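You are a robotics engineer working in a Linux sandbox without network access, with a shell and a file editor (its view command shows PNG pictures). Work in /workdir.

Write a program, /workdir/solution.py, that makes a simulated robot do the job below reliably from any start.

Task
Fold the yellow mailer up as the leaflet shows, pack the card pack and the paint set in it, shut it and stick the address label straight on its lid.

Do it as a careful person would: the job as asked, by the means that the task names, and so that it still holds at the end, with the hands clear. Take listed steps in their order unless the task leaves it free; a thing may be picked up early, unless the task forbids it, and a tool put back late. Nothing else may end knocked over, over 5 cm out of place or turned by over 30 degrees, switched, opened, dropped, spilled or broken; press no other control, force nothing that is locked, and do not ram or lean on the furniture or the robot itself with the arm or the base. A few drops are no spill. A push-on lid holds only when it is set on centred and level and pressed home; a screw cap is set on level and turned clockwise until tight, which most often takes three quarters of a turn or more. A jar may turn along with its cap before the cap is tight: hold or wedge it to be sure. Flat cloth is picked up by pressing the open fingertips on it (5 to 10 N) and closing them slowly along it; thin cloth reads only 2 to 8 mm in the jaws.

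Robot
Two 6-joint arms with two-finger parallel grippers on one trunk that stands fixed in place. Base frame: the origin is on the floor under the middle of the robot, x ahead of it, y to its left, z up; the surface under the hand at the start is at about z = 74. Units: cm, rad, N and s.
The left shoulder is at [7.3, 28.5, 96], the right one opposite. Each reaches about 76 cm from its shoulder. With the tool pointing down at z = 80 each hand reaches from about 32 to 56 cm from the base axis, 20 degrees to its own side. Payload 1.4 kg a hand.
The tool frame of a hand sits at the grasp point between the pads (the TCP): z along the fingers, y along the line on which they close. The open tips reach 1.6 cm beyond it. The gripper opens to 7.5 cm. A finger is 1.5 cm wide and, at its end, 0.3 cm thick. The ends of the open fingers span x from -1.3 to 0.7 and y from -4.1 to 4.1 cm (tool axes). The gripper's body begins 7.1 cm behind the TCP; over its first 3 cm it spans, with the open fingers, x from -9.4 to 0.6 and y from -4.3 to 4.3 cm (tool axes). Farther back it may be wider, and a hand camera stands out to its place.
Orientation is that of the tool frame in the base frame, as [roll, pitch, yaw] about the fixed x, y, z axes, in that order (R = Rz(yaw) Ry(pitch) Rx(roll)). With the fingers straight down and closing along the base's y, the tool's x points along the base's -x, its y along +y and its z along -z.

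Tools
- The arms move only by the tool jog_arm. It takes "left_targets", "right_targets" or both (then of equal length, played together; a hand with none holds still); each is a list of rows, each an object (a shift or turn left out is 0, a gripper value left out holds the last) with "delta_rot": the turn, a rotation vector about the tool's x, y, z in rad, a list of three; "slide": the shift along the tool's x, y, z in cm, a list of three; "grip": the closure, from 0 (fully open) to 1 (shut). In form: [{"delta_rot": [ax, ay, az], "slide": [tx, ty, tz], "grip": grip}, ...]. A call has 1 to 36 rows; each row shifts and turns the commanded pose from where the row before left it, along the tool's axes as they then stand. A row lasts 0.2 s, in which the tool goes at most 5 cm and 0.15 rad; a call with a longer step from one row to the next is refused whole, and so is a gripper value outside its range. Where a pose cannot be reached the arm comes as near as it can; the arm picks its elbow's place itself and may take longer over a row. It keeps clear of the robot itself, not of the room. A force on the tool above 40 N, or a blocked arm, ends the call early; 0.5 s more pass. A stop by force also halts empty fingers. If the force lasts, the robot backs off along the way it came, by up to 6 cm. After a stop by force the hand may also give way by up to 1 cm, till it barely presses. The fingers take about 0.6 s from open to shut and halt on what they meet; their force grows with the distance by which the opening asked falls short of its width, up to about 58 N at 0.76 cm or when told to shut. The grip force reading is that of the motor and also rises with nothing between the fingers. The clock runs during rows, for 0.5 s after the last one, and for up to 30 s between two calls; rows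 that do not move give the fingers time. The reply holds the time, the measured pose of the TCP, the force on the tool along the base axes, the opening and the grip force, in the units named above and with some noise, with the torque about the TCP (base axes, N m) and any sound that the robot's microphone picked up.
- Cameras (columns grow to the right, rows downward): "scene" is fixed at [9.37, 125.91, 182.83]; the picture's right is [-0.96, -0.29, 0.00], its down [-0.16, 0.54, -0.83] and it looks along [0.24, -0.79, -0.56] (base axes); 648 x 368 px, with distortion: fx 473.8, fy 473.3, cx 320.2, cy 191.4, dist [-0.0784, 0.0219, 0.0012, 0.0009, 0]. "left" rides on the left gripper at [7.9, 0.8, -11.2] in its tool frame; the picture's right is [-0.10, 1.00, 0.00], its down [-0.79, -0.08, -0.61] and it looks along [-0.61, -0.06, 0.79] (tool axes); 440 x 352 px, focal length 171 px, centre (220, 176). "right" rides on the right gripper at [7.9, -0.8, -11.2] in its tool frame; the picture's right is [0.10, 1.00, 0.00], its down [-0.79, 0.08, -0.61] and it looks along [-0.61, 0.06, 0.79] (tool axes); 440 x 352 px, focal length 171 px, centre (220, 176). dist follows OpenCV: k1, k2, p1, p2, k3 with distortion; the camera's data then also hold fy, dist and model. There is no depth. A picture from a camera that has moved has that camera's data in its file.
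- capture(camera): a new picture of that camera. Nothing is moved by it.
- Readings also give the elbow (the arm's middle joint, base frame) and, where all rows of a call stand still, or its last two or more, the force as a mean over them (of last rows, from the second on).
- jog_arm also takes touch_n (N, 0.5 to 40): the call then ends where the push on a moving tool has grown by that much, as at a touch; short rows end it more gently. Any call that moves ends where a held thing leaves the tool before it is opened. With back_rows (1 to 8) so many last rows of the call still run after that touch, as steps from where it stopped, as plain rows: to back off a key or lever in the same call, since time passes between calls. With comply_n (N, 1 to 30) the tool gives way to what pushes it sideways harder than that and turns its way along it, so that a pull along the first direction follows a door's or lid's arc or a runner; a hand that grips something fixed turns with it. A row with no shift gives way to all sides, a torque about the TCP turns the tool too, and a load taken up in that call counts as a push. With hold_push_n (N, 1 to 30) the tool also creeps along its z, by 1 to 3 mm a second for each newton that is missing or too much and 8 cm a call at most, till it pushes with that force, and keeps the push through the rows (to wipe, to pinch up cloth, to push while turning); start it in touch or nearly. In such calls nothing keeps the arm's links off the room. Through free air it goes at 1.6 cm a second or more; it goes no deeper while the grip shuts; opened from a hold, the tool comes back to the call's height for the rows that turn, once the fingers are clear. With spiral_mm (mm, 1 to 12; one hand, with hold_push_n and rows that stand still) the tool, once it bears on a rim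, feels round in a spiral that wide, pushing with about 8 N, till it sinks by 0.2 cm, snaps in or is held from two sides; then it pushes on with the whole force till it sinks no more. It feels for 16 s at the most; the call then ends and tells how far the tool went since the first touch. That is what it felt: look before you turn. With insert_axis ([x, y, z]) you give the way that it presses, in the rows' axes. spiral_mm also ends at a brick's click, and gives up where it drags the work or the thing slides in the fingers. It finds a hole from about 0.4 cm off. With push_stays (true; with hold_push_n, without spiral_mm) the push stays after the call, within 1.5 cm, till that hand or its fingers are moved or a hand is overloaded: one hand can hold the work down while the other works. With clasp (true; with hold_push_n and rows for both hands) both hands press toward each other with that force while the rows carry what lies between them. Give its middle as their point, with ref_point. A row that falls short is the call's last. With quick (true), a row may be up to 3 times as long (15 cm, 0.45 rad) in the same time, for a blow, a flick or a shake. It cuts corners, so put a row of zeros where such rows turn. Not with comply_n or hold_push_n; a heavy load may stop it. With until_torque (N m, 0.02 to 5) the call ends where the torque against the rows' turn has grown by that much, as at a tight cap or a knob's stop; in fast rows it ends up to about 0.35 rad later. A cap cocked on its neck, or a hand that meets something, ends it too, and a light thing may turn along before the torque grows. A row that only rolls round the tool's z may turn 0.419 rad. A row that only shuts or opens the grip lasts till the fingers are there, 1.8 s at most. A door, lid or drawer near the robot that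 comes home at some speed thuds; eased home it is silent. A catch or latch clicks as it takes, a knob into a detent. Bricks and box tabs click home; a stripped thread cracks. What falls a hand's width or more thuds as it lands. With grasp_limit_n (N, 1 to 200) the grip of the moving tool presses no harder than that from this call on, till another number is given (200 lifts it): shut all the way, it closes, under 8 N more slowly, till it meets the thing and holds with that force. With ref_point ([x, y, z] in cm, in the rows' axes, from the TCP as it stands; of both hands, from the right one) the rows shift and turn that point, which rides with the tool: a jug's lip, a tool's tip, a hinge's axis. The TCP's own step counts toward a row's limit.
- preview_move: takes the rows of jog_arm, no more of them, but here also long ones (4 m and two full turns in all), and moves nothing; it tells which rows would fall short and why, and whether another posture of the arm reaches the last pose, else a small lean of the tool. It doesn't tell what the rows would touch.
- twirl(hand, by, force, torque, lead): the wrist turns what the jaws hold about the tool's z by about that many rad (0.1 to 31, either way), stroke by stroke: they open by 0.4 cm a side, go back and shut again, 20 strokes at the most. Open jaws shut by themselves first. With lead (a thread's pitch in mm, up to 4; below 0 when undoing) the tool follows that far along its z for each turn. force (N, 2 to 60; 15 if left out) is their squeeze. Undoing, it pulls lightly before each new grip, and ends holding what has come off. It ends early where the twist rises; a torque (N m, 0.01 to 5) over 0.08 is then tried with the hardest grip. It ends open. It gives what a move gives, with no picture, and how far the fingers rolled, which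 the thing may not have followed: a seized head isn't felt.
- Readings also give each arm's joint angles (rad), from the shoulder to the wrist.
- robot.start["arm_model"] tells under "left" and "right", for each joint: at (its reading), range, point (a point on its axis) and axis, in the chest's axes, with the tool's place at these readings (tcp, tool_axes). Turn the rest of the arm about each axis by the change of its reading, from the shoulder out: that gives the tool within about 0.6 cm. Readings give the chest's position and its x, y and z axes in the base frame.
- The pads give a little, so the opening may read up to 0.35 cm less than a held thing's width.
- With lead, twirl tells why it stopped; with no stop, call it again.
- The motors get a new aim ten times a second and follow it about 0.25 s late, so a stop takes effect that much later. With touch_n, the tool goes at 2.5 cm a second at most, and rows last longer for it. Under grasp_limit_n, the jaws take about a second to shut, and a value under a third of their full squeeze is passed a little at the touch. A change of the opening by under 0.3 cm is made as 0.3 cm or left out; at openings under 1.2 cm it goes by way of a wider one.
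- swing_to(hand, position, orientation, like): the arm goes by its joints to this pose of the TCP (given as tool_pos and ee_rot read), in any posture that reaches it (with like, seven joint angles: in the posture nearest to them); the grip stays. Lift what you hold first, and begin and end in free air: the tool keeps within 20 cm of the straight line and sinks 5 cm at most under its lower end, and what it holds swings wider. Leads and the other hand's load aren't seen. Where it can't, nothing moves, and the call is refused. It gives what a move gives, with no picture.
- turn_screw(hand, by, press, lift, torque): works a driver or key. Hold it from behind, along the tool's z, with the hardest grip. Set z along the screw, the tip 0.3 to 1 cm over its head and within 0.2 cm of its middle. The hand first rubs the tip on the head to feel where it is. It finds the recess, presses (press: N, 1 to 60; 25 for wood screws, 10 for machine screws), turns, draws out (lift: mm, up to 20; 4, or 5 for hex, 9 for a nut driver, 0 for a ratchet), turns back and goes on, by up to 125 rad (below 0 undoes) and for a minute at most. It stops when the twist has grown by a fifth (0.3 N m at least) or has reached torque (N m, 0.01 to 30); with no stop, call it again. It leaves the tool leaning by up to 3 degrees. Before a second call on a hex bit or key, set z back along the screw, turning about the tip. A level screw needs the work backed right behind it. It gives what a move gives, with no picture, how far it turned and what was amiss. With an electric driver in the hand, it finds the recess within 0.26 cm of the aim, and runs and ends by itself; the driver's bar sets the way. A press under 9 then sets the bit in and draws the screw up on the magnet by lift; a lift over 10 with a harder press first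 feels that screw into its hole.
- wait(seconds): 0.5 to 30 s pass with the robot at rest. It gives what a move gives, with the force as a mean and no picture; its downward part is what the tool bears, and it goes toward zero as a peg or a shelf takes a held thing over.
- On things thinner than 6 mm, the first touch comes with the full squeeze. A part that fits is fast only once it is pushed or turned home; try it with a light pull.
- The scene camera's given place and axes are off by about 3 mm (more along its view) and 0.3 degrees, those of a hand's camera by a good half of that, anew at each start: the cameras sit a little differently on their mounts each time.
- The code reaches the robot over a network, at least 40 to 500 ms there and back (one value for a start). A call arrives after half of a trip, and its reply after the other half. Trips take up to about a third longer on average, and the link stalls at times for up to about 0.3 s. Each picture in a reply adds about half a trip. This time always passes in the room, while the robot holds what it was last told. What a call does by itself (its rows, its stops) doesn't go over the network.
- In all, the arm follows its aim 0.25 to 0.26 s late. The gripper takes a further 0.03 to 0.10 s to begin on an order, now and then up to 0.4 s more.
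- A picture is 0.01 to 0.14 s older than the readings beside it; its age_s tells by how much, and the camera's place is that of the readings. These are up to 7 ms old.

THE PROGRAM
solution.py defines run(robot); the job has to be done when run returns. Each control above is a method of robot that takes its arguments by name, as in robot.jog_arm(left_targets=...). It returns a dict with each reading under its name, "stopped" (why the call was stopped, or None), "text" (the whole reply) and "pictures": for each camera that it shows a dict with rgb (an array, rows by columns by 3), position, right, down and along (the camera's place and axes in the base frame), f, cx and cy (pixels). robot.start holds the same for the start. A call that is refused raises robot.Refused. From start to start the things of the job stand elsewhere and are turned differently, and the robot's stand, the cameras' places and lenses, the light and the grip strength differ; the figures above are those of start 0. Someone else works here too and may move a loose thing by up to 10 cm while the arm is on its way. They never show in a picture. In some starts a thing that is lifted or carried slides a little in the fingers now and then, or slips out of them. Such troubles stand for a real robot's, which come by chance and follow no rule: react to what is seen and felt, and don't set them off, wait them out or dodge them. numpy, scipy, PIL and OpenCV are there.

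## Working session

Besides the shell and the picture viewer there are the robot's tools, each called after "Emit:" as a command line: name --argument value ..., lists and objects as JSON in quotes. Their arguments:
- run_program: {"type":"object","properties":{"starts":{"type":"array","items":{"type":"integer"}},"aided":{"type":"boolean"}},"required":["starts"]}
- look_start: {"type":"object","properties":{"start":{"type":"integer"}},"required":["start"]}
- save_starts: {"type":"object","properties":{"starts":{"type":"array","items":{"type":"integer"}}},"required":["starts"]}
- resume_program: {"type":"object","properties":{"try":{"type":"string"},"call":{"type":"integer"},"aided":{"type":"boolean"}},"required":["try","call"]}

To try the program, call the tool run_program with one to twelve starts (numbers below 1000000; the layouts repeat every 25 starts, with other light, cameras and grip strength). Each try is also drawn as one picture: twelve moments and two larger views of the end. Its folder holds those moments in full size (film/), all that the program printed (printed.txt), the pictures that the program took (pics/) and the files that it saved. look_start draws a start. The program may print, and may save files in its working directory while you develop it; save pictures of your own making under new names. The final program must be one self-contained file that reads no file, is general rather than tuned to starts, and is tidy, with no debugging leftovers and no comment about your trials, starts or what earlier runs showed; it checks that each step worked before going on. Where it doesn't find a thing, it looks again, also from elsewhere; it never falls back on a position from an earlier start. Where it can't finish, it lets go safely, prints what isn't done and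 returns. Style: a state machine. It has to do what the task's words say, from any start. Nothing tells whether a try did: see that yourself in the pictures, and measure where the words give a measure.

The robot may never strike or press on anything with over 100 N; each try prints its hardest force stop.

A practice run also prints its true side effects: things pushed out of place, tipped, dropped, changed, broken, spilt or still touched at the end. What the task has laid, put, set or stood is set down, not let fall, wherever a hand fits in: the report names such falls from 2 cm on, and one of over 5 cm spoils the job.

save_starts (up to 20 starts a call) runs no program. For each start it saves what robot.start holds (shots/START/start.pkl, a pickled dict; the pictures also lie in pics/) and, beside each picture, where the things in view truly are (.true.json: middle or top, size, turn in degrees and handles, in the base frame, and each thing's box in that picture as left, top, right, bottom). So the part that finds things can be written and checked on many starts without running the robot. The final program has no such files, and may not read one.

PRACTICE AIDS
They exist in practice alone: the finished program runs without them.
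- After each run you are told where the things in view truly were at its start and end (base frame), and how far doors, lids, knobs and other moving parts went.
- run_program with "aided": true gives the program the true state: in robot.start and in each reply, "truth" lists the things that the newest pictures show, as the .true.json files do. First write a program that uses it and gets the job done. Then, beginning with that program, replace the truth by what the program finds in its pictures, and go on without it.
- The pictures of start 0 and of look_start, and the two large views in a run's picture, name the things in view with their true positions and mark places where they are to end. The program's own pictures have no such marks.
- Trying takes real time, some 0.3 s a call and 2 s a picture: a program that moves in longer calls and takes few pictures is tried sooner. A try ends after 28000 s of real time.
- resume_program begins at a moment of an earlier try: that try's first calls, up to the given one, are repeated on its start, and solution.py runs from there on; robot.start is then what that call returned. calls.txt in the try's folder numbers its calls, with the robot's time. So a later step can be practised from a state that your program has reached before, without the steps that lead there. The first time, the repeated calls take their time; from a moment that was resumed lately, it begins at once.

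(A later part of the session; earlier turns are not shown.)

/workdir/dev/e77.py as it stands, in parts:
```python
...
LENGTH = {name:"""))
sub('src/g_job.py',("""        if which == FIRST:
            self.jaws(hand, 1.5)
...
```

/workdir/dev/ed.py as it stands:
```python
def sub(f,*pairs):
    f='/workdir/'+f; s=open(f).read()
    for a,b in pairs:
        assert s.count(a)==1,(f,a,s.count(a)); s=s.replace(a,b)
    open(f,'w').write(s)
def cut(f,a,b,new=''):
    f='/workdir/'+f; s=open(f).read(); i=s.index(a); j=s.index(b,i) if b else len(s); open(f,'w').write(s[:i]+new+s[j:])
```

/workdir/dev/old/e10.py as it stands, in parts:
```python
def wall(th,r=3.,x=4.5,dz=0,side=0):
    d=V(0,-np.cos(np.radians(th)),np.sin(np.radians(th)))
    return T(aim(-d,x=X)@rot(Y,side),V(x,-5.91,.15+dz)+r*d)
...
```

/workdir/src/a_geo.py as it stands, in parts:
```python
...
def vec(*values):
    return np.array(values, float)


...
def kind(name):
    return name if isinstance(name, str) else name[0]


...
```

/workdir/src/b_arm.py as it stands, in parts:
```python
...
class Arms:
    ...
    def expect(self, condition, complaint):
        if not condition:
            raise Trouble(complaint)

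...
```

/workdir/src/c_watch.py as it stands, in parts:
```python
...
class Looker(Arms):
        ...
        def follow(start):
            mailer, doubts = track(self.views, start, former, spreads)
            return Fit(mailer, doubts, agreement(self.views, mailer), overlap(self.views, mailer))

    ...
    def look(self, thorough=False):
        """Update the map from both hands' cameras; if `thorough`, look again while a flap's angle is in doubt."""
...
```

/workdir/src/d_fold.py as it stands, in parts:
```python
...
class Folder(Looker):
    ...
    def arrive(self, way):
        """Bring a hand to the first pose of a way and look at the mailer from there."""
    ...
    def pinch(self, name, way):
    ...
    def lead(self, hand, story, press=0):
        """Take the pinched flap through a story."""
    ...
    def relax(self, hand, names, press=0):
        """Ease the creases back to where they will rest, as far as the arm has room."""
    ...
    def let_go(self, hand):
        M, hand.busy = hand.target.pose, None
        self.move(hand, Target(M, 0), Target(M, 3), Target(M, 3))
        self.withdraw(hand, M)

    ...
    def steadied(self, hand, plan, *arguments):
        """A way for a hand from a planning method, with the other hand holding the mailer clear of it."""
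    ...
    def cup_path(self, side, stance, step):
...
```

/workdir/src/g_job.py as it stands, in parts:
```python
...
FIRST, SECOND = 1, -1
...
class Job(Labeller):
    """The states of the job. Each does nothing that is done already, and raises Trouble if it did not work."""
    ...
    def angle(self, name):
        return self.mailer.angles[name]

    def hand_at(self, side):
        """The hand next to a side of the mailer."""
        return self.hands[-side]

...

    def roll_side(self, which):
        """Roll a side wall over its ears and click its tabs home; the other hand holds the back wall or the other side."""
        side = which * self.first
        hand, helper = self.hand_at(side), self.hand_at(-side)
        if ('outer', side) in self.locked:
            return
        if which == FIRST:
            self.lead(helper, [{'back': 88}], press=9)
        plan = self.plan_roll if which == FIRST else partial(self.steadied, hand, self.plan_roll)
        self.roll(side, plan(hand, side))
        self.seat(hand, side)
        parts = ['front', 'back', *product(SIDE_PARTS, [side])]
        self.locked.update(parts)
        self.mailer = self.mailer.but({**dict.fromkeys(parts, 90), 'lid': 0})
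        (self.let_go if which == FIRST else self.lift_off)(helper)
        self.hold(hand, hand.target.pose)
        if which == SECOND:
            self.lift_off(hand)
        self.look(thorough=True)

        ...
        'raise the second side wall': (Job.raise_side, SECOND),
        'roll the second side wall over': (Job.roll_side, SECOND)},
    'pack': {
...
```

```bash
cd /workdir && sed -n 1,120p src/d_fold.py; cat dev/h.py | head -90
```

```text
# ---------------------------------------------------------------- working flaps

# A way to do something: the hand, its (pose, opening, mailer) at key moments, its settings, its cost.
Way = namedtuple('Way', 'hand keys settings cost')
WIDTH = {name: ((outline - crease[:2]) @ away[:2]).max() for name, (_, crease, away, outline) in PANELS.items()}
INSET, ROOT, GAPE, FLIPPED = 1.0, 1.5, 4.6, 21
ROLLS = range(-90, 91, 30)
ALONG = {'front': (-4.5, 4.5, -7, 7), 'back ear': (0, 1, -1), 'inner': (0, 2, -2)}    # where to take hold of a flap
SIDE_PARTS = ('outer', 'rim', 'inner', 'front ear', 'back ear')
SPRUNG_BACK = (52, 40, 62)    # outer wall, rim and inner wall after a roll, unless the tabs hold them
HEEL, LOOSE = vec(0.6, 0, -7.2), 1.3    # the heel in the tool's frame; an opening that does not squeeze a side wall
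WALL_HOLDS = [(3.4, 48), (2, 48), (0.8, 48), (2, 42), (0.2, 42), (3.4, 55), (1.6, 55)]    # place along the wall, slant
# Tries at the tabs: the heel's force, its place along and across the wall, and where the back wall is led meanwhile.
SEATINGS = [(26, 3.4, 0.3, 91), (29, 3.4, -0.4, 91), (31, 4.3, 0.3, 88),
            (31, 3.4, -0.8, 94), (32, 4.3, -0.4, 90), (32, 2.6, 0, 97)]
LENGTH = {name: np.ptp(outline @ away[1::-1]) for name, (_, _, away, outline) in PANELS.items()}
YIELD = 0.0135    # N m that bend one centimetre of a crease for good


def span(begin, end, step):
    return np.linspace(begin, end, int(abs(end - begin) / step) + 2)


def graded(stages, step):
    """Rows of numbers, with more rows at even steps between them."""
    return [a * (1 - t) + b * t for a, b in zip(stages, stages[1:]) for t in np.arange(0, 1, step)] + [stages[-1]]


def unfold(mailer, story):
    """The states that a list of changes (flap angles, or 'place') leads through."""
    for change in story:
        mailer = mailer.but(change)
        yield mailer


def between(a, b, t):
    return Mailer(blend(a.place, b.place, t), {name: a.angles[name] * (1 - t) + b.angles[name] * t for name in NAMES})


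def milestones(mailer, story):
    """The states of a story from its start on, with one more between every two."""
    states = [mailer, *unfold(mailer, story)]
    return states + [between(a, b, 0.5) for a, b in zip(states, states[1:])]


def outward(flap):
    """The direction off a flap's outer face, but level where that would lead down."""
    return unit(np.maximum(-flap[:3, 2], (-1, -1, 0)))


def bearing(M, opening, force):
    """Target that bears down with the heel of the hand."""
    return Target(M, opening, np.r_[-force * Z, np.cross(M[:3, :3] @ HEEL / 100, -force * Z)])


def hover(M, height=5.5):
    """A pose drawn back a little along the fingers, and raised."""
    return shifted(back_off(M, 3), height * Z)


def grasp(name, stance, depth):
    """Tool pose in a flap's frame with so much of the flap between the fingers."""
    along, slant, facing = stance
    R = turn(X, -90) @ turn(Y, slant) @ aim(-Z, facing * X)
    return tip_at(R, (along, max(WIDTH[name] - depth, ROOT) + 0.6 * abs(sind(slant)), 0))


class Folder(Looker):
    """The ways of getting hold of a flap and bending it."""

    rests = None    # where the creases would spring back to while a flap is held
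    setbacks = 0    # how often the present state has failed; it makes a choice less strict and less fixed

    def choose(self, ways, touching, what, partner=None):
        """The way with the most room for its cost; room beyond 2 cm counts for little.

        The other arm is taken to be parked, unless it is busy or its way is given as `partner`."""
        def score(room, cost):
            return np.minimum(np.minimum(room, 1.6 + 0.2 * room), 2.8) - cost - 2 * (room < 0)

        best, best_score, least = None, -np.inf, -0.25 * self.setbacks
        for hand in dict.fromkeys(way.hand for way in ways):
            mine = [way for way in ways if way.hand is hand]
            other = self.other(hand)
            balls = other.balls(None if other.busy else other.parking) if partner is None else partner
            poses = np.array([[key[0] for key in way.keys] for way in mine])
            costs = np.array([way.cost for way in mine]) + self.random.uniform(0, 0.3 * self.setbacks, len(mine))
            rooms = hand.room(poses).min(1)
            order = np.argsort(-score(rooms, costs), kind='stable')
            for i in range(0, len(order), 12):
                some = [k for k in order[i:i + 12] if rooms[k] > least and score(rooms[k], costs[k]) > best_score]
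                if not some:
                    continue
                keys = [key for k in some for key in mine[k].keys]
                gaps = self.clearance(hand, poses[some].reshape(-1, 4, 4), np.array([key[1] for key in keys]),
                                      np.array([key[2].frames for key in keys]), touching, balls)
                for k, room in zip(some, np.minimum(rooms[some], gaps.reshape(len(some), -1).min(1))):
                    if room > least and score(room, costs[k]) > best_score:
                        best, best_score = mine[k], score(room, costs[k])
        if best is None:
            raise NoRoom('no room to ' + what)
        return best._replace(cost=2.8 - best_score)

    def arrive(self, way):
        """Bring a hand to the first pose of a way and look at the mailer from there."""
        other = self.other(way.hand)
        self.expect(not self.astray, 'something has been moved')
        if not other.busy:
            self.park(other)
        self.travel(way.hand, *way.keys[0][:2])
        before = self.mailer.place
        self.look()
        shift, angle = distance(before, self.mailer.place)
        self.expect(shift < 2 and angle < 0.12, 'the mailer has moved')
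        self.expect(not self.astray, 'something has been moved')
        self.bent.update(name for name in NAMES if np.ptp([key[2].angles[name] for key in way.keys]) > 3)

    # -- raising a flap from the table


# ======================= dev harness
import builtins, os, pickle, sys, types
np.set_printoptions(precision=2, suppress=True, linewidth=170)
OFFLINE='/runs/' not in os.getcwd()
START=0 if OFFLINE else int(os.getcwd().split('start')[-1]); VAR=START//25
def print(*a,**k):
    if OFFLINE: return builtins.print(*a,**k)
    with open('out.txt','a') as f: builtins.print(*a,file=f,**k)
TN={'front wall':'front','back wall':'back','lid':'lid','tuck flap':'tuck'}
for _s,_w in((1,'right'),(-1,'left')):
    for _a,_b in(('front ear','front ear'),('back ear','back ear'),('lid wing','wing'),('outer wall','outer'),('wall top','rim'),('inner wall','inner')): TN[_w+' '+_a]=(_b,_s)
def short(n): return n[:2] if isinstance(n,str) else 'LR'[n[1]>0]+''.join(w[0] for w in n[0].split())
def show_angles(A): return ' '.join('%s=%.0f'%(short(n),v) for n,v in A.items() if abs(v)>1.4)
class Spy:
    "counts calls, keeps the newest truth, logs"
    def __init__(s,robot,n=0):
        s.robot=robot; s.n=n; s.start=robot.start; s.Refused=robot.Refused; s.truth={}; s.job=None; s.fresh={}; s.time=0; s.note(robot.start)
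    def note(s,r):
        s.last=r; s.time=r.get('time',s.time); s.fresh={t['name']:t for t in r.get('truth',[])}; s.truth.update(s.fresh); s.stamp={**s.__dict__.get('stamp',{}),**dict.fromkeys(s.fresh,s.n)}
    def __getattr__(s,name):
        f=getattr(s.robot,name)
        def g(**k):
            r=f(**k); s.n+=1; s.note(r)
            for l in r['text'].split('\n'):
                if any(w in l for w in ('lick','sound','thud','heard')): print('  SOUND #%d'%s.n,l[:100])
            return r
        return g
    def angles(s,fresh=False): return {TN[n[14:]]:t['now'] for n,t in (s.fresh if fresh else s.truth).items() if 'now' in t and n[14:] in TN}
    def mailer(s):
        t=s.truth['yellow mailer']; m=Mailer(flat_pose(*t['centre'][:2],t['yaw']),s.angles())
        P=[(TN[n[14:]],u['centre']) for n,u in s.fresh.items() if 'now' in u]
        if len(P)>3 and t['tilt']<2:
            c=lambda n:np.r_[(PANELS[n][3].min(0)+PANELS[n][3].max(0))/2,.15]
            L=np.array([apply(inv(m.place)@m.frames[NAMES.index(n)],c(n)) for n,_ in P])[:,:2]; W=np.array([p for _,p in P])[:,:2]
            L=L-L.mean(0); W=W-W.mean(0); yaw=np.degrees(np.arctan2((L[:,0]*W[:,1]-L[:,1]*W[:,0]).sum(),(L*W).sum()))
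            m=m.but({'place':flat_pose(*t['centre'][:2],t['yaw']+np.clip(wrap(yaw-t['yaw']),-.5,.5))})
        return m
_play=Arms.play
VERBOSE=True; OBS=True
def _logged(self,paths,**o):
    stop=_play(self,paths,**o); sp=self.robot; r=sp.last
    if VERBOSE or stop:
        B=self.mailer.place; out='#%d %.0fs'%(sp.n,sp.time)
        for h in paths:
            M=h.pose; W=paths[h][-1].pose
            out+=' %s %s miss %s %.1f° F %s o%.2f'%(h.name[0],apply(inv(B)@M,(0,0,TIP)).round(1),(B[:3,:3].T@(apply(M,(0,0,TIP))-apply(W,(0,0,TIP)))).round(2),np.degrees(distance(M,W)[1]),(B[:3,:3].T@r[h.name+'_wrist_force']).round(),h.opening)
            d=distance(h.commanded,h.read)
            if d[0]>3: out+=' lag%.1f/%.2f'%d
        extra=[l for l in r['text'].split('\n') if not l.startswith(('left','right','chest','time','truth','stopped')) or 'short' in l]
        A=sp.angles(True); old=getattr(self,'_shown',{}); ch={n:v for n,v in A.items() if abs(v-old.get(n,0))>1.5}; self._shown={**old,**ch}
        out+=' '+' '.join('%s=%.0f'%(short(n),v) for n,v in ch.items())
        t=sp.fresh.get('yellow mailer')
        if t:
            D=inv(B)@getattr(self,'G',np.eye(4))@flat_pose(*t['centre'][:2],t['yaw'],t['centre'][2]-.15)
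            if np.linalg.norm(D[:3,3])>.35 or abs(yaw_of(D))>1.5 or t['tilt']>1: out+=' |box %.1f %.1f %.1f %.0f° t%.0f'%(*D[:3,3],yaw_of(D),t['tilt'])
        print(' '.join(out.split()).replace(' miss ',' m').replace('. ',' ').replace('.]',']').replace('[ ','['),(stop or '')[:75])
    return stop
Arms.play=_logged
def _register():
    m=types.ModuleType('sol'); sys.modules['sol']=m
    for k,v in list(globals().items()):
        if isinstance(v,type) and v.__module__ in(__name__,'sol'): v.__module__='sol'; setattr(m,k,v)
def checkpoint(job,tag=''):
    if OFFLINE: return
    _register(); sp=job.robot; keep=job.views; job.robot=None; job.views=job.views[-2:]
    pickle.dump((job,sp.truth,tag),open('ck_%d.pkl'%sp.n,'wb')); job.robot=sp; job.views=keep
    print('== CK %d %s t=%.0f'%(sp.n,tag,sp.time),show_angles(sp.angles()))
def restore(robot,run,n):
    _register(); job,tr,tag=pickle.load(open('/workdir/runs/%s/ck_%d.pkl'%(run,n),'rb')); job.robot=Spy(robot,n); job.robot.truth={**tr,**job.robot.truth}; return job,tag
def next_variant():
    "successive runs take successive entries of dev/queue"
    q=open('/workdir/dev/queue').read().split(); open('/workdir/dev/queue','w').write(' '.join(q[1:])); print('VARIANT',q[0]); return q[0]

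_wait=Arms.wait
def _lw(self,seconds):
    _wait(self,seconds); r=self.robot.last
    if not OFFLINE and (r['stopped'] or 'measured' in r['text'] or 'back' in r['text'].split('truth')[0]): print(' WAITSTOP #%d'%self.robot.n,r['stopped'],'|',' '.join(l for l in r['text'].split('\n') if not l.startswith(('left','right','chest','time','truth')))[:200])
Arms.wait=_lw
_jaws=Arms.jaws
def _lj(self,hand,o,**k):
    _jaws(self,hand,o,**k); sp=self.robot; r=sp.last
    if OFFLINE: return
    A=sp.angles(True); old=getattr(self,'_shown',{}); ch={n:v for n,v in A.items() if abs(v-old.get(n,0))>1.5}; self._shown={**old,**ch}
    s_=-hand.side; o_,m_,i_=(A.get((n,s_),np.nan) for n in('outer','rim','inner')); tab=' tab %.2f %.2f '%(9.32+6.12*cosd(o_)+.67*cosd(o_+m_)+6.19*cosd(o_+m_+i_),.15+6.12*sind(o_)+.67*sind(o_+m_)+6.19*sind(o_+m_+i_)-.15*abs(cosd(o_+m_+i_)))
    print(tab+'#%d jaws %.2f>%.2f grip %.0f Fz %.0f'%(sp.n,o,hand.opening,r[hand.name+'_finger_force'],r[hand.name+'_wrist_force'][2]),' '.join('%s=%.0f'%(short(n),v) for n,v in ch.items()),(r['stopped'] or '')[:70])
Arms.jaws=_lj
```

```bash
cd /workdir && grep -n "^def scan" -A42 src/c_see.py; ls runs/082_start164/pics | grep png | sed -n '1,400p' | tr '\n' ' ' | sed 's/.png//g; s/_left/L/g; s/_right/R/g' | cut -c1-1800; echo; sed -n '490,500p;530,545p' runs/082_start164/calls.txt | cut -c1-140; cat dev/pp.py
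```

```text
215:def scan(views, mailer, name, expected, former, spread):
216-    """A flap's likeliest angle and its doubt. It is near the expected angle, or else on the way from its former one."""
217-    low = max(min(expected, former) - 3.5 * spread, -60 if kind(name) == 'front ear' else -14)
218-    high = min(max(expected, former) + 3.5 * spread, 172)
219-    angles = expected + 4 * np.arange(min((low - expected) // 4, 0), max((high - expected) // 4, 0) + 1)
220-    mailers, moving = [mailer.but({name: angle}) for angle in angles], CARRIES[NAMES.index(name)]
221-    lowest = np.array([apply(other.frames, CORNERS)[moving, :, 2].min() for other in mailers])
222-    costs = np.zeros(len(angles))
223-    for view in views:
224-        still = paint(view, mailer.frames, ~moving)
225-        mismatches = [mismatch(view, paint(view, other.frames, moving, still)[1]) for other in mailers]
226-        far = np.linalg.norm(apply(mailer.flap(name), 3 * Y) - view.camera[:3, 3])
227-        costs += min(far / 20, 2) * (mismatches - 0.05 * support([view], mailers, moving[OWNER])[0])
228-    costs += 15 * np.maximum(min(TABLE - 0.1, lowest.max()) - lowest, 0)
229-    prior = (1 + ((angles - expected) / spread) ** 2 / 3) ** -2 + 0.012 * ((angles - former) * (angles - expected) <= 0)
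230-    odds = prior * np.exp(-4 * np.arcsinh((costs - costs.min()) / 4))
231-    best = np.average(angles, weights=odds * (np.abs(angles - angles[odds.argmax()]) < 5))
232-    return best, np.sqrt(np.average((angles - best) ** 2, weights=odds))
233-
234-
235-def match(view, mailer, reach):
236-    """Marks that find an edge within reach (px): panels, points, misses (px), their gradients and weights."""
237-    edges = Edges(*(a[0] for a in edges_in(view, [mailer], slice(None))))
238-    offsets = np.arange(-reach, reach + 0.1, 0.5)
239-    step, level, card, clear = contrast(view, edges, offsets, 1)
240-    rows = np.arange(len(step))
241-    merits = step / level.max(1)[:, None] * card * clear * (1 - 0.5 * (offsets / reach) ** 2)
242-    best = np.clip(merits.argmax(1), 1, len(offsets) - 2)
243-    a, b, c = (step[rows, best + k] for k in (-1, 0, 1))
244-    misses = offsets[best] + np.clip((c - a) / (4 * np.maximum(2 * b - a - c, 1e-3)), -0.5, 0.5)
245-    slopes = np.stack([np.sum((view.project(edges.points + 0.1 * axis) - edges.pixels) * edges.normals, 1) * 10
246-                       for axis in (X, Y, Z)], 1)
247-    noise = np.hypot(0.5, np.where(ON_CREASE < 0, 0.06, 0.15) * np.linalg.norm(slopes, axis=1))
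248-    weights = ramp(b / level[rows, best], 0.06, 0.3) * (card * clear)[rows, best] * edges.length / 16 / noise ** 2
249-    weights /= 1 + (misses / np.maximum(2 * noise, reach / 3)) ** 2
250-    used = weights > 0
251-    return OWNER[used], edges.points[used], misses[used], slopes[used], weights[used]
252-
253-
254-def snap(views, mailer, spreads, slide, reaches):
255-    """Fit the mailer, and the cameras within their doubt, to the edges. Also gives the fit's information matrix."""
256-    prior = np.r_[0.1 * slide, slide, slide, np.radians(spreads), np.repeat([view.doubt for view in views], 3)]
257-    total, first = np.zeros(len(prior)), 3 + len(NAMES)
000L 000R 000_scene 004L 005R 006_scene 007L 008R 010L 013L 015L 019R 022R 025R 027L 028R 032L 036R 040L 043L 045L 048L 050L 053L 055L 059R 062R 064R 067R 069R 072R 074R 077L 078R 081L 082R 096L 097R 100L 101R 114L 115R 119L 120R 131L 132R 135L 136R 148L 149R 151L 152R 166L 167R 169L 170R 181L 182R 194L 195R 197L 198R 210L 211R 213L 214R 225L 226R 228L 229R 241L 242R 244L 245R 256L 257R 260L 261R 272L 273R 277L 278R 282L 283R 287L 288R 291L 292R 296L 297R 299L 300R 304L 305R 308L 309R 319L 320R 325L 326R 335L 336R 350L 351R 353L 354R 368L 369R 371L 372R 385L 386R 388L 389R 402L 403R 405L 406R 412L 413R 415R 418L 419R 428L 429R 442L 443R 445L 446R 464L 465R 530L 531R 533L 534R 538L 539R 541R 543R 546L 547R 551L 552R 554L 555R 559L 560R 564L 565R 569L 570R 581L 582R 584L 585R 600L 601R 604R 607L 608R 612L 613R 628L 629R 632R 635L 636R 640L 641R 656L 657R 659R 663L 664R 677L 678R 681L 682R 686L 687R 701L 702R 704L 705R 715L 716R 718L 719R 723L 724R 739L 740R 742R 745L 746R 756L 757R 760L 761R 765L 766R 

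490 741.4 s jog_arm
491 741.4 s capture
492 741.5 s capture
493 746.1 s jog_arm
494 746.2 s capture
495 748.6 s jog_arm
496 748.7 s capture
497 753.9 s jog_arm
498 754.0 s capture
499 754.1 s capture
500 757.5 s jog_arm
530 804.8 s jog_arm
531 806.4 s jog_arm
532 806.4 s capture
533 806.5 s capture
534 808.4 s jog_arm
535 808.4 s capture
536 808.5 s capture
537 810.2 s jog_arm
538 811.2 s jog_arm
539 812.2 s jog_arm
540 813.3 s jog_arm
541 814.3 s jog_arm
542 815.3 s jog_arm
543 816.2 s jog_arm
544 817.2 s jog_arm
545 818.2 s jog_arm
import sys,glob,cv2,numpy as np
ims=[]
for a in sys.argv[2:]:
    p=glob.glob('/workdir/runs/%s/pics/%03d_*.png'%(sys.argv[1],int(a)))[0]; im=cv2.resize(cv2.imread(p),(440,352)); cv2.putText(im,p.split('/')[-1][:-4],(3,18),0,0.6,(0,0,255),2); ims.append(im)
while len(ims)%3: ims.append(np.zeros_like(ims[0]))
cv2.imwrite('/workdir/v/a.png',np.vstack([np.hstack(ims[i:i+3]) for i in range(0,len(ims),3)]))
```

```bash
cd /workdir && grep -n "^PANELS" -B22 -A22 src/a_geo.py | cut -c1-150; grep -n "class Arms" -A30 src/b_arm.py; grep -n "class Hand" -A50 src/b_arm.py; sed -n 1,34p src/c_watch.py
```

```text
256-        'front': ('base', (0, -5.91), (0, -1), mirrored([(8.99, -11.95), (8.99, -5.91)])),
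257-        'back': ('base', (0, 5.91), (0, 1), mirrored([(8.99, 5.91), (8.99, 11.97)])),
258-        'lid': ('back', (0, 11.97), (0, 1), mirrored([(8.22, 11.97), (8.22, 23.46)])),
259-        'tuck': ('lid', (0, 23.46), (0, 1), mirrored(
260-            [(7.75, 23.46), (7.75, 27), (7.5, 27.9), (6.7, 28.65), (5.6, 28.95)]))}
261-    ear = [(8.99, 6.15), (14.5, 6.15), (14.5, 10.15), (12.3, 11.65), (8.99, 11.85)]
262-    pairs = {
263-        'front ear': ('front', (8.99, -9), [(x, -y) for x, y in ear[::-1]]),
264-        'back ear': ('back', (8.99, 9), ear),
265-        'wing': ('lid', (8.22, 18.5), [(8.22, 12.05), (9.5, 12.6), (11, 13.7), (12.4, 15.5), (13.4, 17.1),
266-                                       (13.45, 19), (13.3, 21.1), (8.22, 22.9)]),
267-        'outer': ('base', (9.32, 0), [(9.32, -5.95), (15.44, -5.95), (15.44, 5.95), (9.32, 5.95)]),
268-        'rim': ('outer', (15.44, 0), [(15.44, -5.65), (16.11, -5.65), (16.11, 5.65), (15.44, 5.65)]),
269-        'inner': ('rim', (16.11, 0), [(16.11, -5.65), (22, -5.35), (22, 5.35), (16.11, 5.65)])}
270-    for s in (1, -1):
271-        for name, (parent, (x, y), outline) in pairs.items():
272-            panels[name, s] = ((parent, s) if parent in pairs else parent, (s * x, y), (s, 0),
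273-                               [(s * a, b) for a, b in outline[::s]])
274-    return {name: (parent, vec(*crease, CARD / 2), vec(*away, 0), np.array(outline, float))
275-            for name, (parent, crease, away, outline) in panels.items()}
276-
277-
278:PANELS = mailer_panels()
279-NAMES = list(PANELS)
280-CREASES = np.array([pose(np.column_stack([np.cross(away, Z), away, Z]), crease) for _, crease, away, _ in PANELS.values()])
281-UNCREASE = np.linalg.inv(CREASES)
282-
283-
284-def edge_lines(outline):
285-    """Outward normal and offset of each edge of a convex outline, padded to ten."""
286-    along = np.roll(outline, -1, 0) - outline
287-    normals = along[:, ::-1] * (1, -1) / np.linalg.norm(along, axis=1)[:, None]
288-    return np.resize(np.c_[normals, -np.sum(outline * normals, 1)], (10, 3))
289-
290-
291-EDGE_LINES = np.array([edge_lines(panel[3]) for panel in PANELS.values()])
292-
293-
294-def beside_panels(local, which=slice(None)):
295-    """How far points, given in each panel's own frame, lie outside its outline."""
296-    return (EDGE_LINES[which, :, :2] @ local[..., :2].swapaxes(-1, -2) + EDGE_LINES[which, :, 2:]).max(-2)
297-
298-
299-def in_frames(frames, points):
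300-    """Points in the frame of each panel."""
133:class Arms:
134-    """Both arms, with a map of what they must keep clear of."""
135-
136-    def __init__(self, robot):
137-        self.robot = robot
138-        self.hands = {side: Hand(side, robot.start) for side in (1, -1)}
139-        self.obstacles = dict(FIXTURES)
140-        self.mailer = Mailer(np.eye(4))
141-        self.clicks = 0
142-        self.random = np.random.default_rng(0)
143-
144-    def other(self, hand):
145-        return self.hands[-hand.side]
146-
147-    def expect(self, condition, complaint):
148-        if not condition:
149-            raise Trouble(complaint)
150-
151-    def take(self, reply, moving):
152-        """Note a reply. A stop cancels what both arms were told; a hand that only held something down presses anew."""
153-        for hand in self.hands.values():
154-            hand.update(reply)
155-        self.clicks += str(reply.get('heard')).count('click')
156-        if reply['stopped'] or 'pose is now the measured' in reply['text']:
157-            resting = {hand: hand.target for hand in self.hands.values() if hand not in moving}
158-            for hand in self.hands.values():
159-                hand.rebase()
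160-            for hand, target in resting.items():
161-                hand.target = hand.target._replace(opening=target.opening)
162-                if target.push.any():
163-                    self.play({hand: hand.line([target], 2, 0.1)})
25:class Hand:
26-    """One arm: its readings, its calibration and what it was last told."""
27-
28-    def __init__(self, side, reply):
29-        self.side, self.name = side, 'left' if side > 0 else 'right'
30-        self.errors = USUAL_ERRORS.copy()
31-        self.parking = pose(aim(vec(0.15, -0.25 * side, -1), vec(-1, 0.8 * side, 0)), (31, 30 * side, 95))
32-        self.busy = None
33-        self.casts = []
34-        self.cargo = np.zeros((0, 4))
35-        self.update(reply)
36-        self.rebase()
37-        self.mount = inv(self.read) @ camera_of(reply['pictures'][self.name])
38-
39-    def update(self, reply):
40-        R = Rotation.from_euler('xyz', reply[self.name + '_ee_rot']).as_matrix()
41-        self.read = pose(R, reply[self.name + '_tool_pos'])
42-        self.q = inverse(self.side, self.read)[0]
43-        self.opening = reply[self.name + '_opening']
44-
45-    def rebase(self):
46-        """Take the measured pose as the commanded one, as the robot does after a stop."""
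47-        self.commanded, self.commanded_q, self.wanted_q = self.read, self.q, self.q
48-        self.lead, self.trim, self.checks = np.zeros(6), np.zeros(6), 0
49-        self.target = Target(self.pose, 0 if len(self.cargo) else self.opening)
50-
51-    def check(self):
52-        """In free air the readings show what is commanded, which a stop leaves a little uncertain."""
53-        shown = chain(self.side, self.q + self.lead)[0]
54-        self.checks = 1 + self.checks * np.all(np.less(distance(self.commanded, shown), (1, 0.04)))
55-        self.commanded = blend(self.commanded, shown, max(1 / self.checks, 0.15))
56-        self.commanded_q = inverse(self.side, self.commanded)[0]
57-
58-    @property
59-    def load(self):
60-        """Joint torques beyond friction."""
61-        lag = self.commanded_q - self.q
62-        return (lag - np.clip(lag, -FRICTION, FRICTION)) * STIFFNESS
63-
64-    @property
65-    def pose(self):
66-        return true_pose(self.side, self.q, self.errors, self.load)
67-
68-    def tip(self, side=0):
69-        return apply(self.pose, (0, side * self.opening / 2, TIP))
70-
71-    def joints_for(self, M):
72-        """The joint readings at which the tool truly has this pose."""
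73-        read = M
74-        for _ in range(3):
75-            q, _ = inverse(self.side, read)


# ---------------------------------------------------------------- keeping the map

Shot = namedtuple('Shot', 'hand q picture')
Fit = namedtuple('Fit', 'mailer doubts edges outline')
GOODS = ('card pack', 'paint set')
BOARD, FEEDER, LID_TOP = vec(13, 21, 1.1), vec(12, 14.4, 7.5), 6.3
FINGERTIP = 1.5    # the hand's model leaves this much out, so low things are mapped that much higher
WORK_AREA = (GRID[..., 0] > 18) & (GRID[..., 0] < 68)
IN_REACH = WORK_AREA * ramp(np.hypot(GRID[..., 0] - 6, np.abs(GRID[..., 1]) - 26), 60, 45)


class Looker(Arms):
    """Calibrates the arms and keeps track of the mailer, the goods and the label."""

    def __init__(self, robot):
        super().__init__(robot)
        self.things = {}          # poses of the goods and the label while they lie about
        self.aboard = {}          # their poses in the mailer's frame once they are in it or on it
        self.carried = {}         # for a hand: what it carries, the tool's pose in that thing's frame, and where from
        self.bent = set()         # flaps that have been worked on
        self.locked = set()       # flaps that the tabs hold
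        self.astray = set()       # things that are no longer where the map has them
        self.seen, self.doubts = self.mailer, np.zeros(len(NAMES))
        self.views, self.table_edge = [], 0

    def shoot(self, hand):
        """A picture from a hand, less the colour cast that shows on the grey gripper; burnt-out white stays white."""
        picture = dict(self.robot.capture(camera=hand.name)['pictures'][hand.name])
        grey = picture['rgb'][275:350, 175:265].mean((0, 1)) + 1
        hand.casts.append(grey / grey[1])
        unburnt = ramp(picture['rgb'].min(-1, keepdims=True).astype(float), 250, 200)
        picture['rgb'] = np.clip(picture['rgb'] / np.median(hand.casts, 0) ** unburnt + 0.5, 0, 255).astype(np.uint8)
```

```bash
cd /workdir && sed -n 165,300p src/d_fold.py
```

```text
    def clench(self, hand):
        """Wait until closing jaws stand still."""
        for _ in range(4):
            before = hand.opening
            self.wait(0.5)
            if abs(hand.opening - before) < 0.06:
                return

    # -- pinching a flap that stands off the table

    def around(self, name, stance, depth, angle):
        """Half-open jaws, set for a flap at `angle`, round its edge as it stands.

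        Gives the pose clear of the edge, the pose with the outer finger on it, and how deep it is in the jaws."""
        flap = self.mailer.flap(name, angle)
        edge = apply(self.mailer.flap(name), (0, WIDTH[name], -CARD / 2))
        depth = min(depth, (edge[2] - TABLE - 0.35 - 0.6 * abs(sind(stance[1]))) / max(flap[2, 1], 0.1))
        M = shifted(flap @ grasp(name, stance, depth), edge - apply(flap, (0, WIDTH[name], -GAPE / 2)))
        gap = GAPE / 2 - min((angle - self.mailer.angles[name]) / 30, 1.1)
        return shifted(M, gap * outward(flap)), M, depth

    def plan_pinch(self, name, hands, alongs, stories, depth=2.4, slants=(0, 12, -12, 25, -25), bends=(0, 18, 35, 47, 57)):
        """A stance in which to pinch a flap, and then to lead it through one of the stories."""
        ways = []
        for bend in (0,) if name in self.locked else bends:
            angle = self.mailer.angles[name] + bend
            plots = [milestones(self.mailer.but({name: angle}), story) for story in stories]
            for stance in product(alongs, slants, (1, -1)):
                M, _, deep = self.around(name, stance, depth, angle)
                hold = grasp(name, stance, deep)
                for rank, states in enumerate(plots):
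                    keys = [(back_off(M, deep + 3.5), GAPE, self.mailer), (M, GAPE, self.mailer)]
                    keys += [(state.flap(name) @ hold, CARD, state) for state in states]
                    cost = abs(stance[1]) / 60 + (bend / 50) ** 2 + 0.4 * rank
                    ways += [Way(hand, keys, (stance, depth, angle, stories[rank]), cost) for hand in hands]
        return self.choose(ways, ['table', name], 'pinch a flap')

    def pinch(self, name, way):
        hand, (stance, depth, angle, _) = way.hand, way.settings
        self.arrive(way)
        clear, M, depth = self.around(name, stance, depth, angle)
        self.move(hand, back_off(clear, depth + 2), clear)
        self.settle(hand, 0.2)
        flap, bend = self.mailer.flap(name, angle), max(angle - self.mailer.angles[name], 0)
        near = depth * np.tan(np.radians(bend)) + 0.6
        closed = shifted(M, (near - GAPE) / 2 * flap[:3, 2])
        self.move(hand, M, Target(closed, near), speed=0.6)
        self.move(hand, Target(shifted(closed, bend / 80 * outward(flap)), 0), grasp_limit_n=12)
        self.rests = dict(self.mailer.angles)
        self.mailer = self.mailer.but({name: angle})
        self.grip(hand, name, grasp(name, stance, depth))

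    # -- leading a pinched flap

    def grip(self, hand, name, hold):
        M = self.mailer.flap(name) @ hold
        self.move(hand, Target(M, 0), speed=0.7, grasp_limit_n=45)
        self.clench(hand)
        self.expect(0.12 < hand.opening < 0.8, 'the flap is not between the fingers')
        hand.busy = name, hold

    def bending(self, mailer, name, point, press):
        """Force and moment at a point of a flap that keep its creases bent.

        With `press`, the flap also has to hold the mailer down with that force."""
        screws, moments = [], []
        while name != 'base':
            angle, frame = mailer.angles[name], mailer.flap(name)
            give = 7 + 0.42 * abs(angle)
            self.rests[name] = np.clip(self.rests[name], angle - give, angle + give)
            if name[0] != 'rim':
                screws.append(np.r_[np.cross(frame[:3, 0], point - frame[:3, 3]) / 100, frame[:3, 0]])
                moments.append(YIELD * LENGTH[name] * (angle - self.rests[name]) / give)
            name = PANELS[name][0]
        down = vec(0, 0, -press, 0, 0, 0)
        scale = vec(0.3, 0.3, 0, 0.04, 0.04, 0.04) if press else np.repeat((1, 0.04), 3)
        return down + scale * np.linalg.lstsq(np.array(screws) * scale, moments - np.array(screws) @ down, rcond=0.05)[0]

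    def lead(self, hand, story, press=0):
        """Take the pinched flap through a story."""
        name, hold = hand.busy
        targets = []
        for state in unfold(self.mailer, story):
            shift, angle = distance(self.mailer.flap(name) @ hold, state.flap(name) @ hold)
            for t in span(0, 1, 1 / (max(angle / 0.07, shift / 1.2) + 0.1))[1:]:
                now = between(self.mailer, state, t)
                M = now.flap(name) @ hold
                targets.append(Target(M, 0, self.bending(now, name, M[:3, 3], press)))
            self.mailer = state
        self.move(hand, *targets)

    def relax(self, hand, names, press=0):
        """Ease the creases back to where they will rest, as far as the arm has room."""
        (held, hold), rested = hand.busy, self.mailer.but({name: self.rests[name] for name in names})
        for share in (1, 0.75, 0.5, 0.25, 0):
            state = between(self.mailer, rested, share)
            if self.leeway(hand, (state.flap(held) @ hold)[None], CARD, state) > 0.3:
                break
        self.lead(hand, [state.angles], press)
        self.mailer = rested

    def let_go(self, hand):
        M, hand.busy = hand.target.pose, None
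        self.move(hand, Target(M, 0), Target(M, 3), Target(M, 3))
        self.withdraw(hand, M)

    # -- dragging the mailer

    def crowding(self, places, margin):
        """How badly the mailer would lack a margin from what stands round it, at each of some places."""
        allowance = {'table': 99, 'trunk': 6, 'leaflet': margin - 0.7, 'feeder': -0.2 * margin}
        room = np.min([outside(obstacle, GRID + (TABLE + 0.5) * Z) + allowance.get(name, 0)
                       for name, obstacle in self.obstacles.items()], 0)
        frames, marks = inv(self.mailer.place) @ self.mailer.frames, np.flatnonzero(ON_CREASE < 0)[::4]
        corners = np.unique(apply(frames, CORNERS).reshape(-1, 3), axis=0)
        outline = np.r_[apply(frames[OWNER[marks]], MARK[marks, None])[:, 0], corners]
        cells = np.moveaxis(apply(places, outline)[..., :2] - GRID[0, 0, :2], -1, 0)
        lack = np.maximum(margin - map_coordinates(room, cells, order=1, mode='nearest', prefilter=False), 0) ** 2
        sides = [lack[..., outline[:, 0] * side > 0].max(-1) for side in (1, -1)]
        return sum(sides) + 3 * np.maximum(self.table_edge + 5.5 + 4 * min(margin, 0) - places[..., 0, 3], 0) ** 2

    def work_places(self):
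        """Places for the mailer that differ from one another, the most promising first."""
        options = np.array(list(product(np.arange(34, 47), np.arange(-14, 15), np.arange(-120, -59, 5))), float)
        places = flat_pose(*options.T)
        costs = np.sum(((options - (39.5, 0, -90)) / (1.5, 5, 9)) ** 2, 1)
        costs += 0.4 * self.crowding(places, 3.5) + 9 * self.crowding(places, 0.5)
        for _ in range(16):
            best = costs.argmin()
            yield places[best]
            costs[np.all(np.abs(options - options[best]) < (1.5, 2.5, 7), 1)] = np.inf

    def slide_path(self, goal):
        """Places through which the mailer can slide to a goal."""
        origin, steps = vec(*goal[:2, 3], yaw_of(goal)) - (14, 24, 180), vec(2, 2, 10)
```

```bash
cd /workdir && sed -n '497,600p' runs/082_start164/calls.txt | awk '{printf "%s:%s ", $1, substr($4,1,3)}' | cut -c1-1400; ls runs/082_start164; python3 dev/pp.py 082_start164 582 585 600 601 604 608
```

```text
497:jog 498:cap 499:cap 500:jog 501:wai 502:jog 503:cap 504:cap 505:jog 506:cap 507:cap 508:jog 509:wai 510:jog 511:cap 512:cap 513:jog 514:jog 515:jog 516:cap 517:cap 518:jog 519:jog 520:jog 521:cap 522:cap 523:jog 524:jog 525:jog 526:jog 527:wai 528:jog 529:jog 530:jog 531:jog 532:cap 533:cap 534:jog 535:cap 536:cap 537:jog 538:jog 539:jog 540:jog 541:jog 542:jog 543:jog 544:jog 545:jog 546:jog 547:jog 548:jog 549:jog 550:jog 551:cap 552:cap 553:jog 554:cap 555:jog 556:jog 557:cap 558:cap 559:jog 560:jog 561:jog 562:cap 563:cap 564:jog 565:jog 566:jog 567:jog 568:jog 569:jog 570:jog 571:jog 572:jog 573:jog 574:jog 575:jog 576:jog 577:jog 578:cap 579:cap 580:jog 581:cap 582:jog 583:jog 584:cap 585:cap 586:jog 587:jog 588:jog 589:cap 590:cap 591:jog 592:jog 593:jog 594:jog 595:jog 596:jog 597:jog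 598:jog 599:jog 600:jog 
calls.txt
film
film.png
pics
printed.txt
solution.py
```

View /workdir/v/a.png

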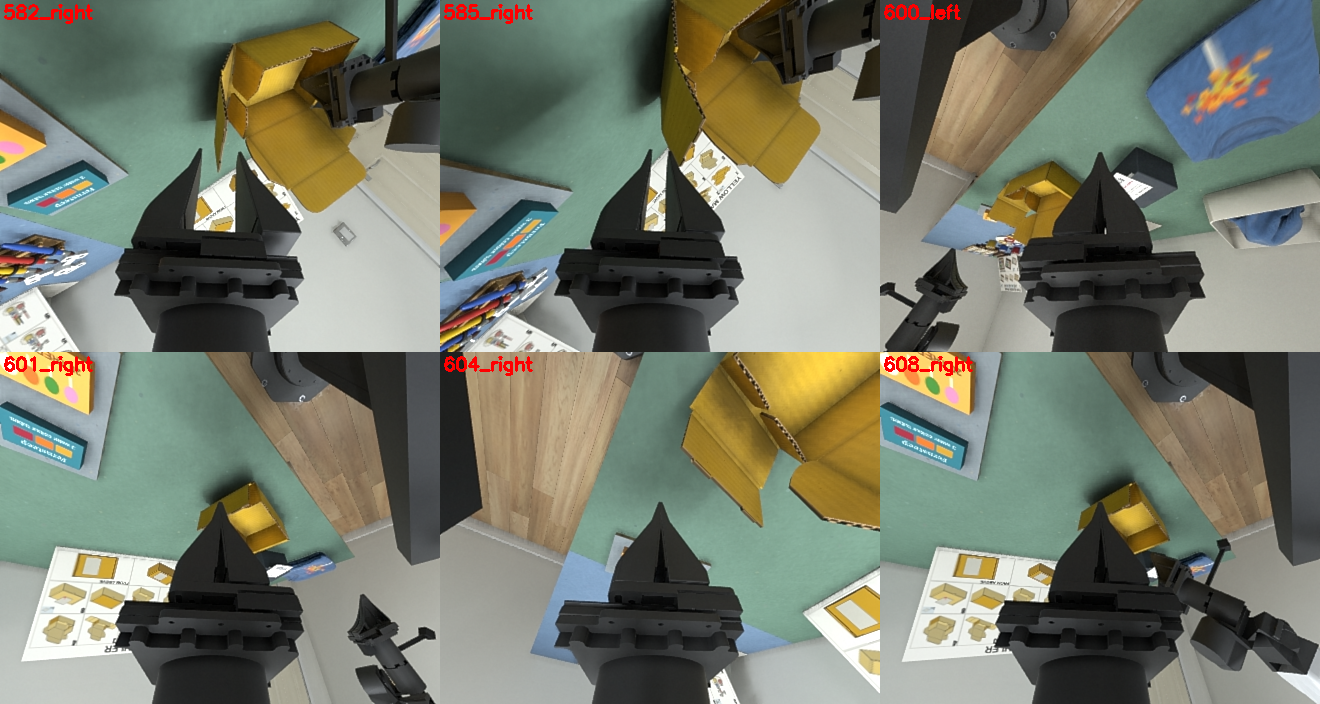

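Emit:
save_starts --starts '[164]'

```text
shots/164: start.pkl, pics/000_scene.true.json, pics/000_right.true.json, pics/000_left.true.json
```

```bash
cd /workdir && cat > /tmp/e1.py <<'EOF'
import sys; sys.path.insert(0,'/workdir/dev')
from ed import sub
sub('src/d_fold.py',("""        self.arrive(way)
        self.follow(hand, self.cup_path(side, way.settings, 0.25))
""","""        self.arrive(way)
        self.bent.add(('wing', side))    # it may be what stops the wall
        self.follow(hand, self.cup_path(side, way.settings, 0.25))
        self.bent.discard(('wing', side))
"""))
sub('src/c_see.py',("-60 if kind(name) == 'front ear' else -14","-60 if kind(name) in ('front ear', 'wing') else -14"))
sub('src/g_job.py',("""    def roll_side(self, which):
""","""    def clear_wing(self, which):
        \"\"\"Bend a wing back that has been knocked forward, into the way of a side wall.\"\"\"
        side = which * self.first
        hand, wing = self.hand_at(side), ('wing', side)
        before = self.angle(wing)
        if before > 6 and ('outer', side) not in self.locked:
            stories = [[{wing: -angle - 0.7 * before}] for angle in (24, 14, 4)]
            way = self.steadied(hand, self.plan_pinch, wing, [hand], (side, 0), stories, 2.4, side * vec(45, 60, 75), [0])
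            self.pinch(wing, way)
            self.lead(hand, way.settings[-1])
            self.relax(hand, [wing])
            self.let_go(hand)
            self.look(thorough=True)
            self.expect(self.angle(wing) < max(0.5 * before, 10), 'the wing does not stay back')

    def roll_side(self, which):
"""),("""        'roll the second side wall over'""","""        'clear the second wing': (Job.clear_wing, SECOND),
        'roll the second side wall over'"""))
EOF
python3 /tmp/e1.py && dev/mk && grep -n "def survey" -A32 src/c_watch.py; grep -n "def play" -A45 src/b_arm.py
```

```text
239:    def survey(self):
240-        """Map the table's free stretch, the feeder, the goods and the board that they lie on."""
241-        views = self.views
242-        for name in reversed(SIZES):
243-            self.views = views
244-            self.seek(name, self.things.get(name))
245-        self.table_edge, far = free_table(views)
246-        self.obstacles['leaflet'] = block(flat_pose(far + 11, 0, 0), (22, 200, 30))
247-        self.obstacles.pop('unseen', None)
169:    def play(self, paths, **options):
170-        """Run targets, one a row. Gives what went wrong, if anything; a push may aim beyond the arm's reach."""
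171-        rows, short = {hand: [] for hand in paths}, False
172-        pressed = any(target.push.any() for hand, path in paths.items() for target in [hand.target, *path])
173-        for i in range(max(map(len, paths.values()))):
174-            goals = {hand: hand.command(path[min(i, len(path) - 1)]) for hand, path in paths.items()}
175-            gaps = np.array([distance(hand.commanded, M) for hand, M in goals.items()])
176-            count = int(np.ceil(max((gaps / (4.8, 0.145)).max(), 0.5)))
177-            for hand, M in goals.items():
178-                begin = hand.commanded
179-                for t in np.arange(1, count + 1) / count:
180-                    step = inv(hand.commanded) @ blend(begin, M, t)
181-                    hand.commanded = hand.commanded @ step
182-                    rows[hand].append({'slide': step[:3, 3].tolist(), 'delta_rot': rotvec(step[:3, :3]).tolist(),
183-                                       'grip': float(np.clip(1 - hand.target.opening / OPEN, 0, 1))})
184-                hand.commanded = M
185-        for i in range(0, max(map(len, rows.values())), 36):
186-            batch = {hand.name + '_targets': mine[i:i + 36] for hand, mine in rows.items()}
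187-            reply = self.take(self.robot.jog_arm(**batch, **options), paths)
188-            if reply['stopped']:
189-                return reply['stopped']
190-            short = short or 'short by' in reply['text']
191-        if short:
192-            for hand in paths:
193-                hand.checks = 0
194-                if not pressed:
195-                    hand.rebase()
196-        return OUT_OF_REACH if short and not pressed else None
197-
198-    def move(self, hand, *targets, speed=2.0, spin=0.1, loose=False, **options):
199-        """Straight lines through targets. A stop is trouble, but a `loose` hand may lose its hold or fall short."""
200-        steps = hand.line(targets, speed, spin)
201-        for _ in range(4):
202-            stop = self.play({hand: steps}, **options)
203-            if not stop or loose and stop == OUT_OF_REACH:
204-                return
205-            if 'left the tool' not in stop or hand.name + ' hand' in stop and not loose:
206-                break
207-            nearest = np.argmin([distance(hand.pose, step.pose) @ vec(1, 15) for step in steps])
208-            steps = hand.line(steps[min(nearest + 1, len(steps) - 1):], speed, spin)
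209-        raise Trouble(stop)
210-
211-    def jaws(self, hand, opening, **options):
212-        """Work the fingers and leave the arm as it is told."""
213-        rows = [{'grip': float(1 - opening / OPEN)}] * 2
214-        self.take(self.robot.jog_arm(**{hand.name + '_targets': rows}, **options), [hand])
```

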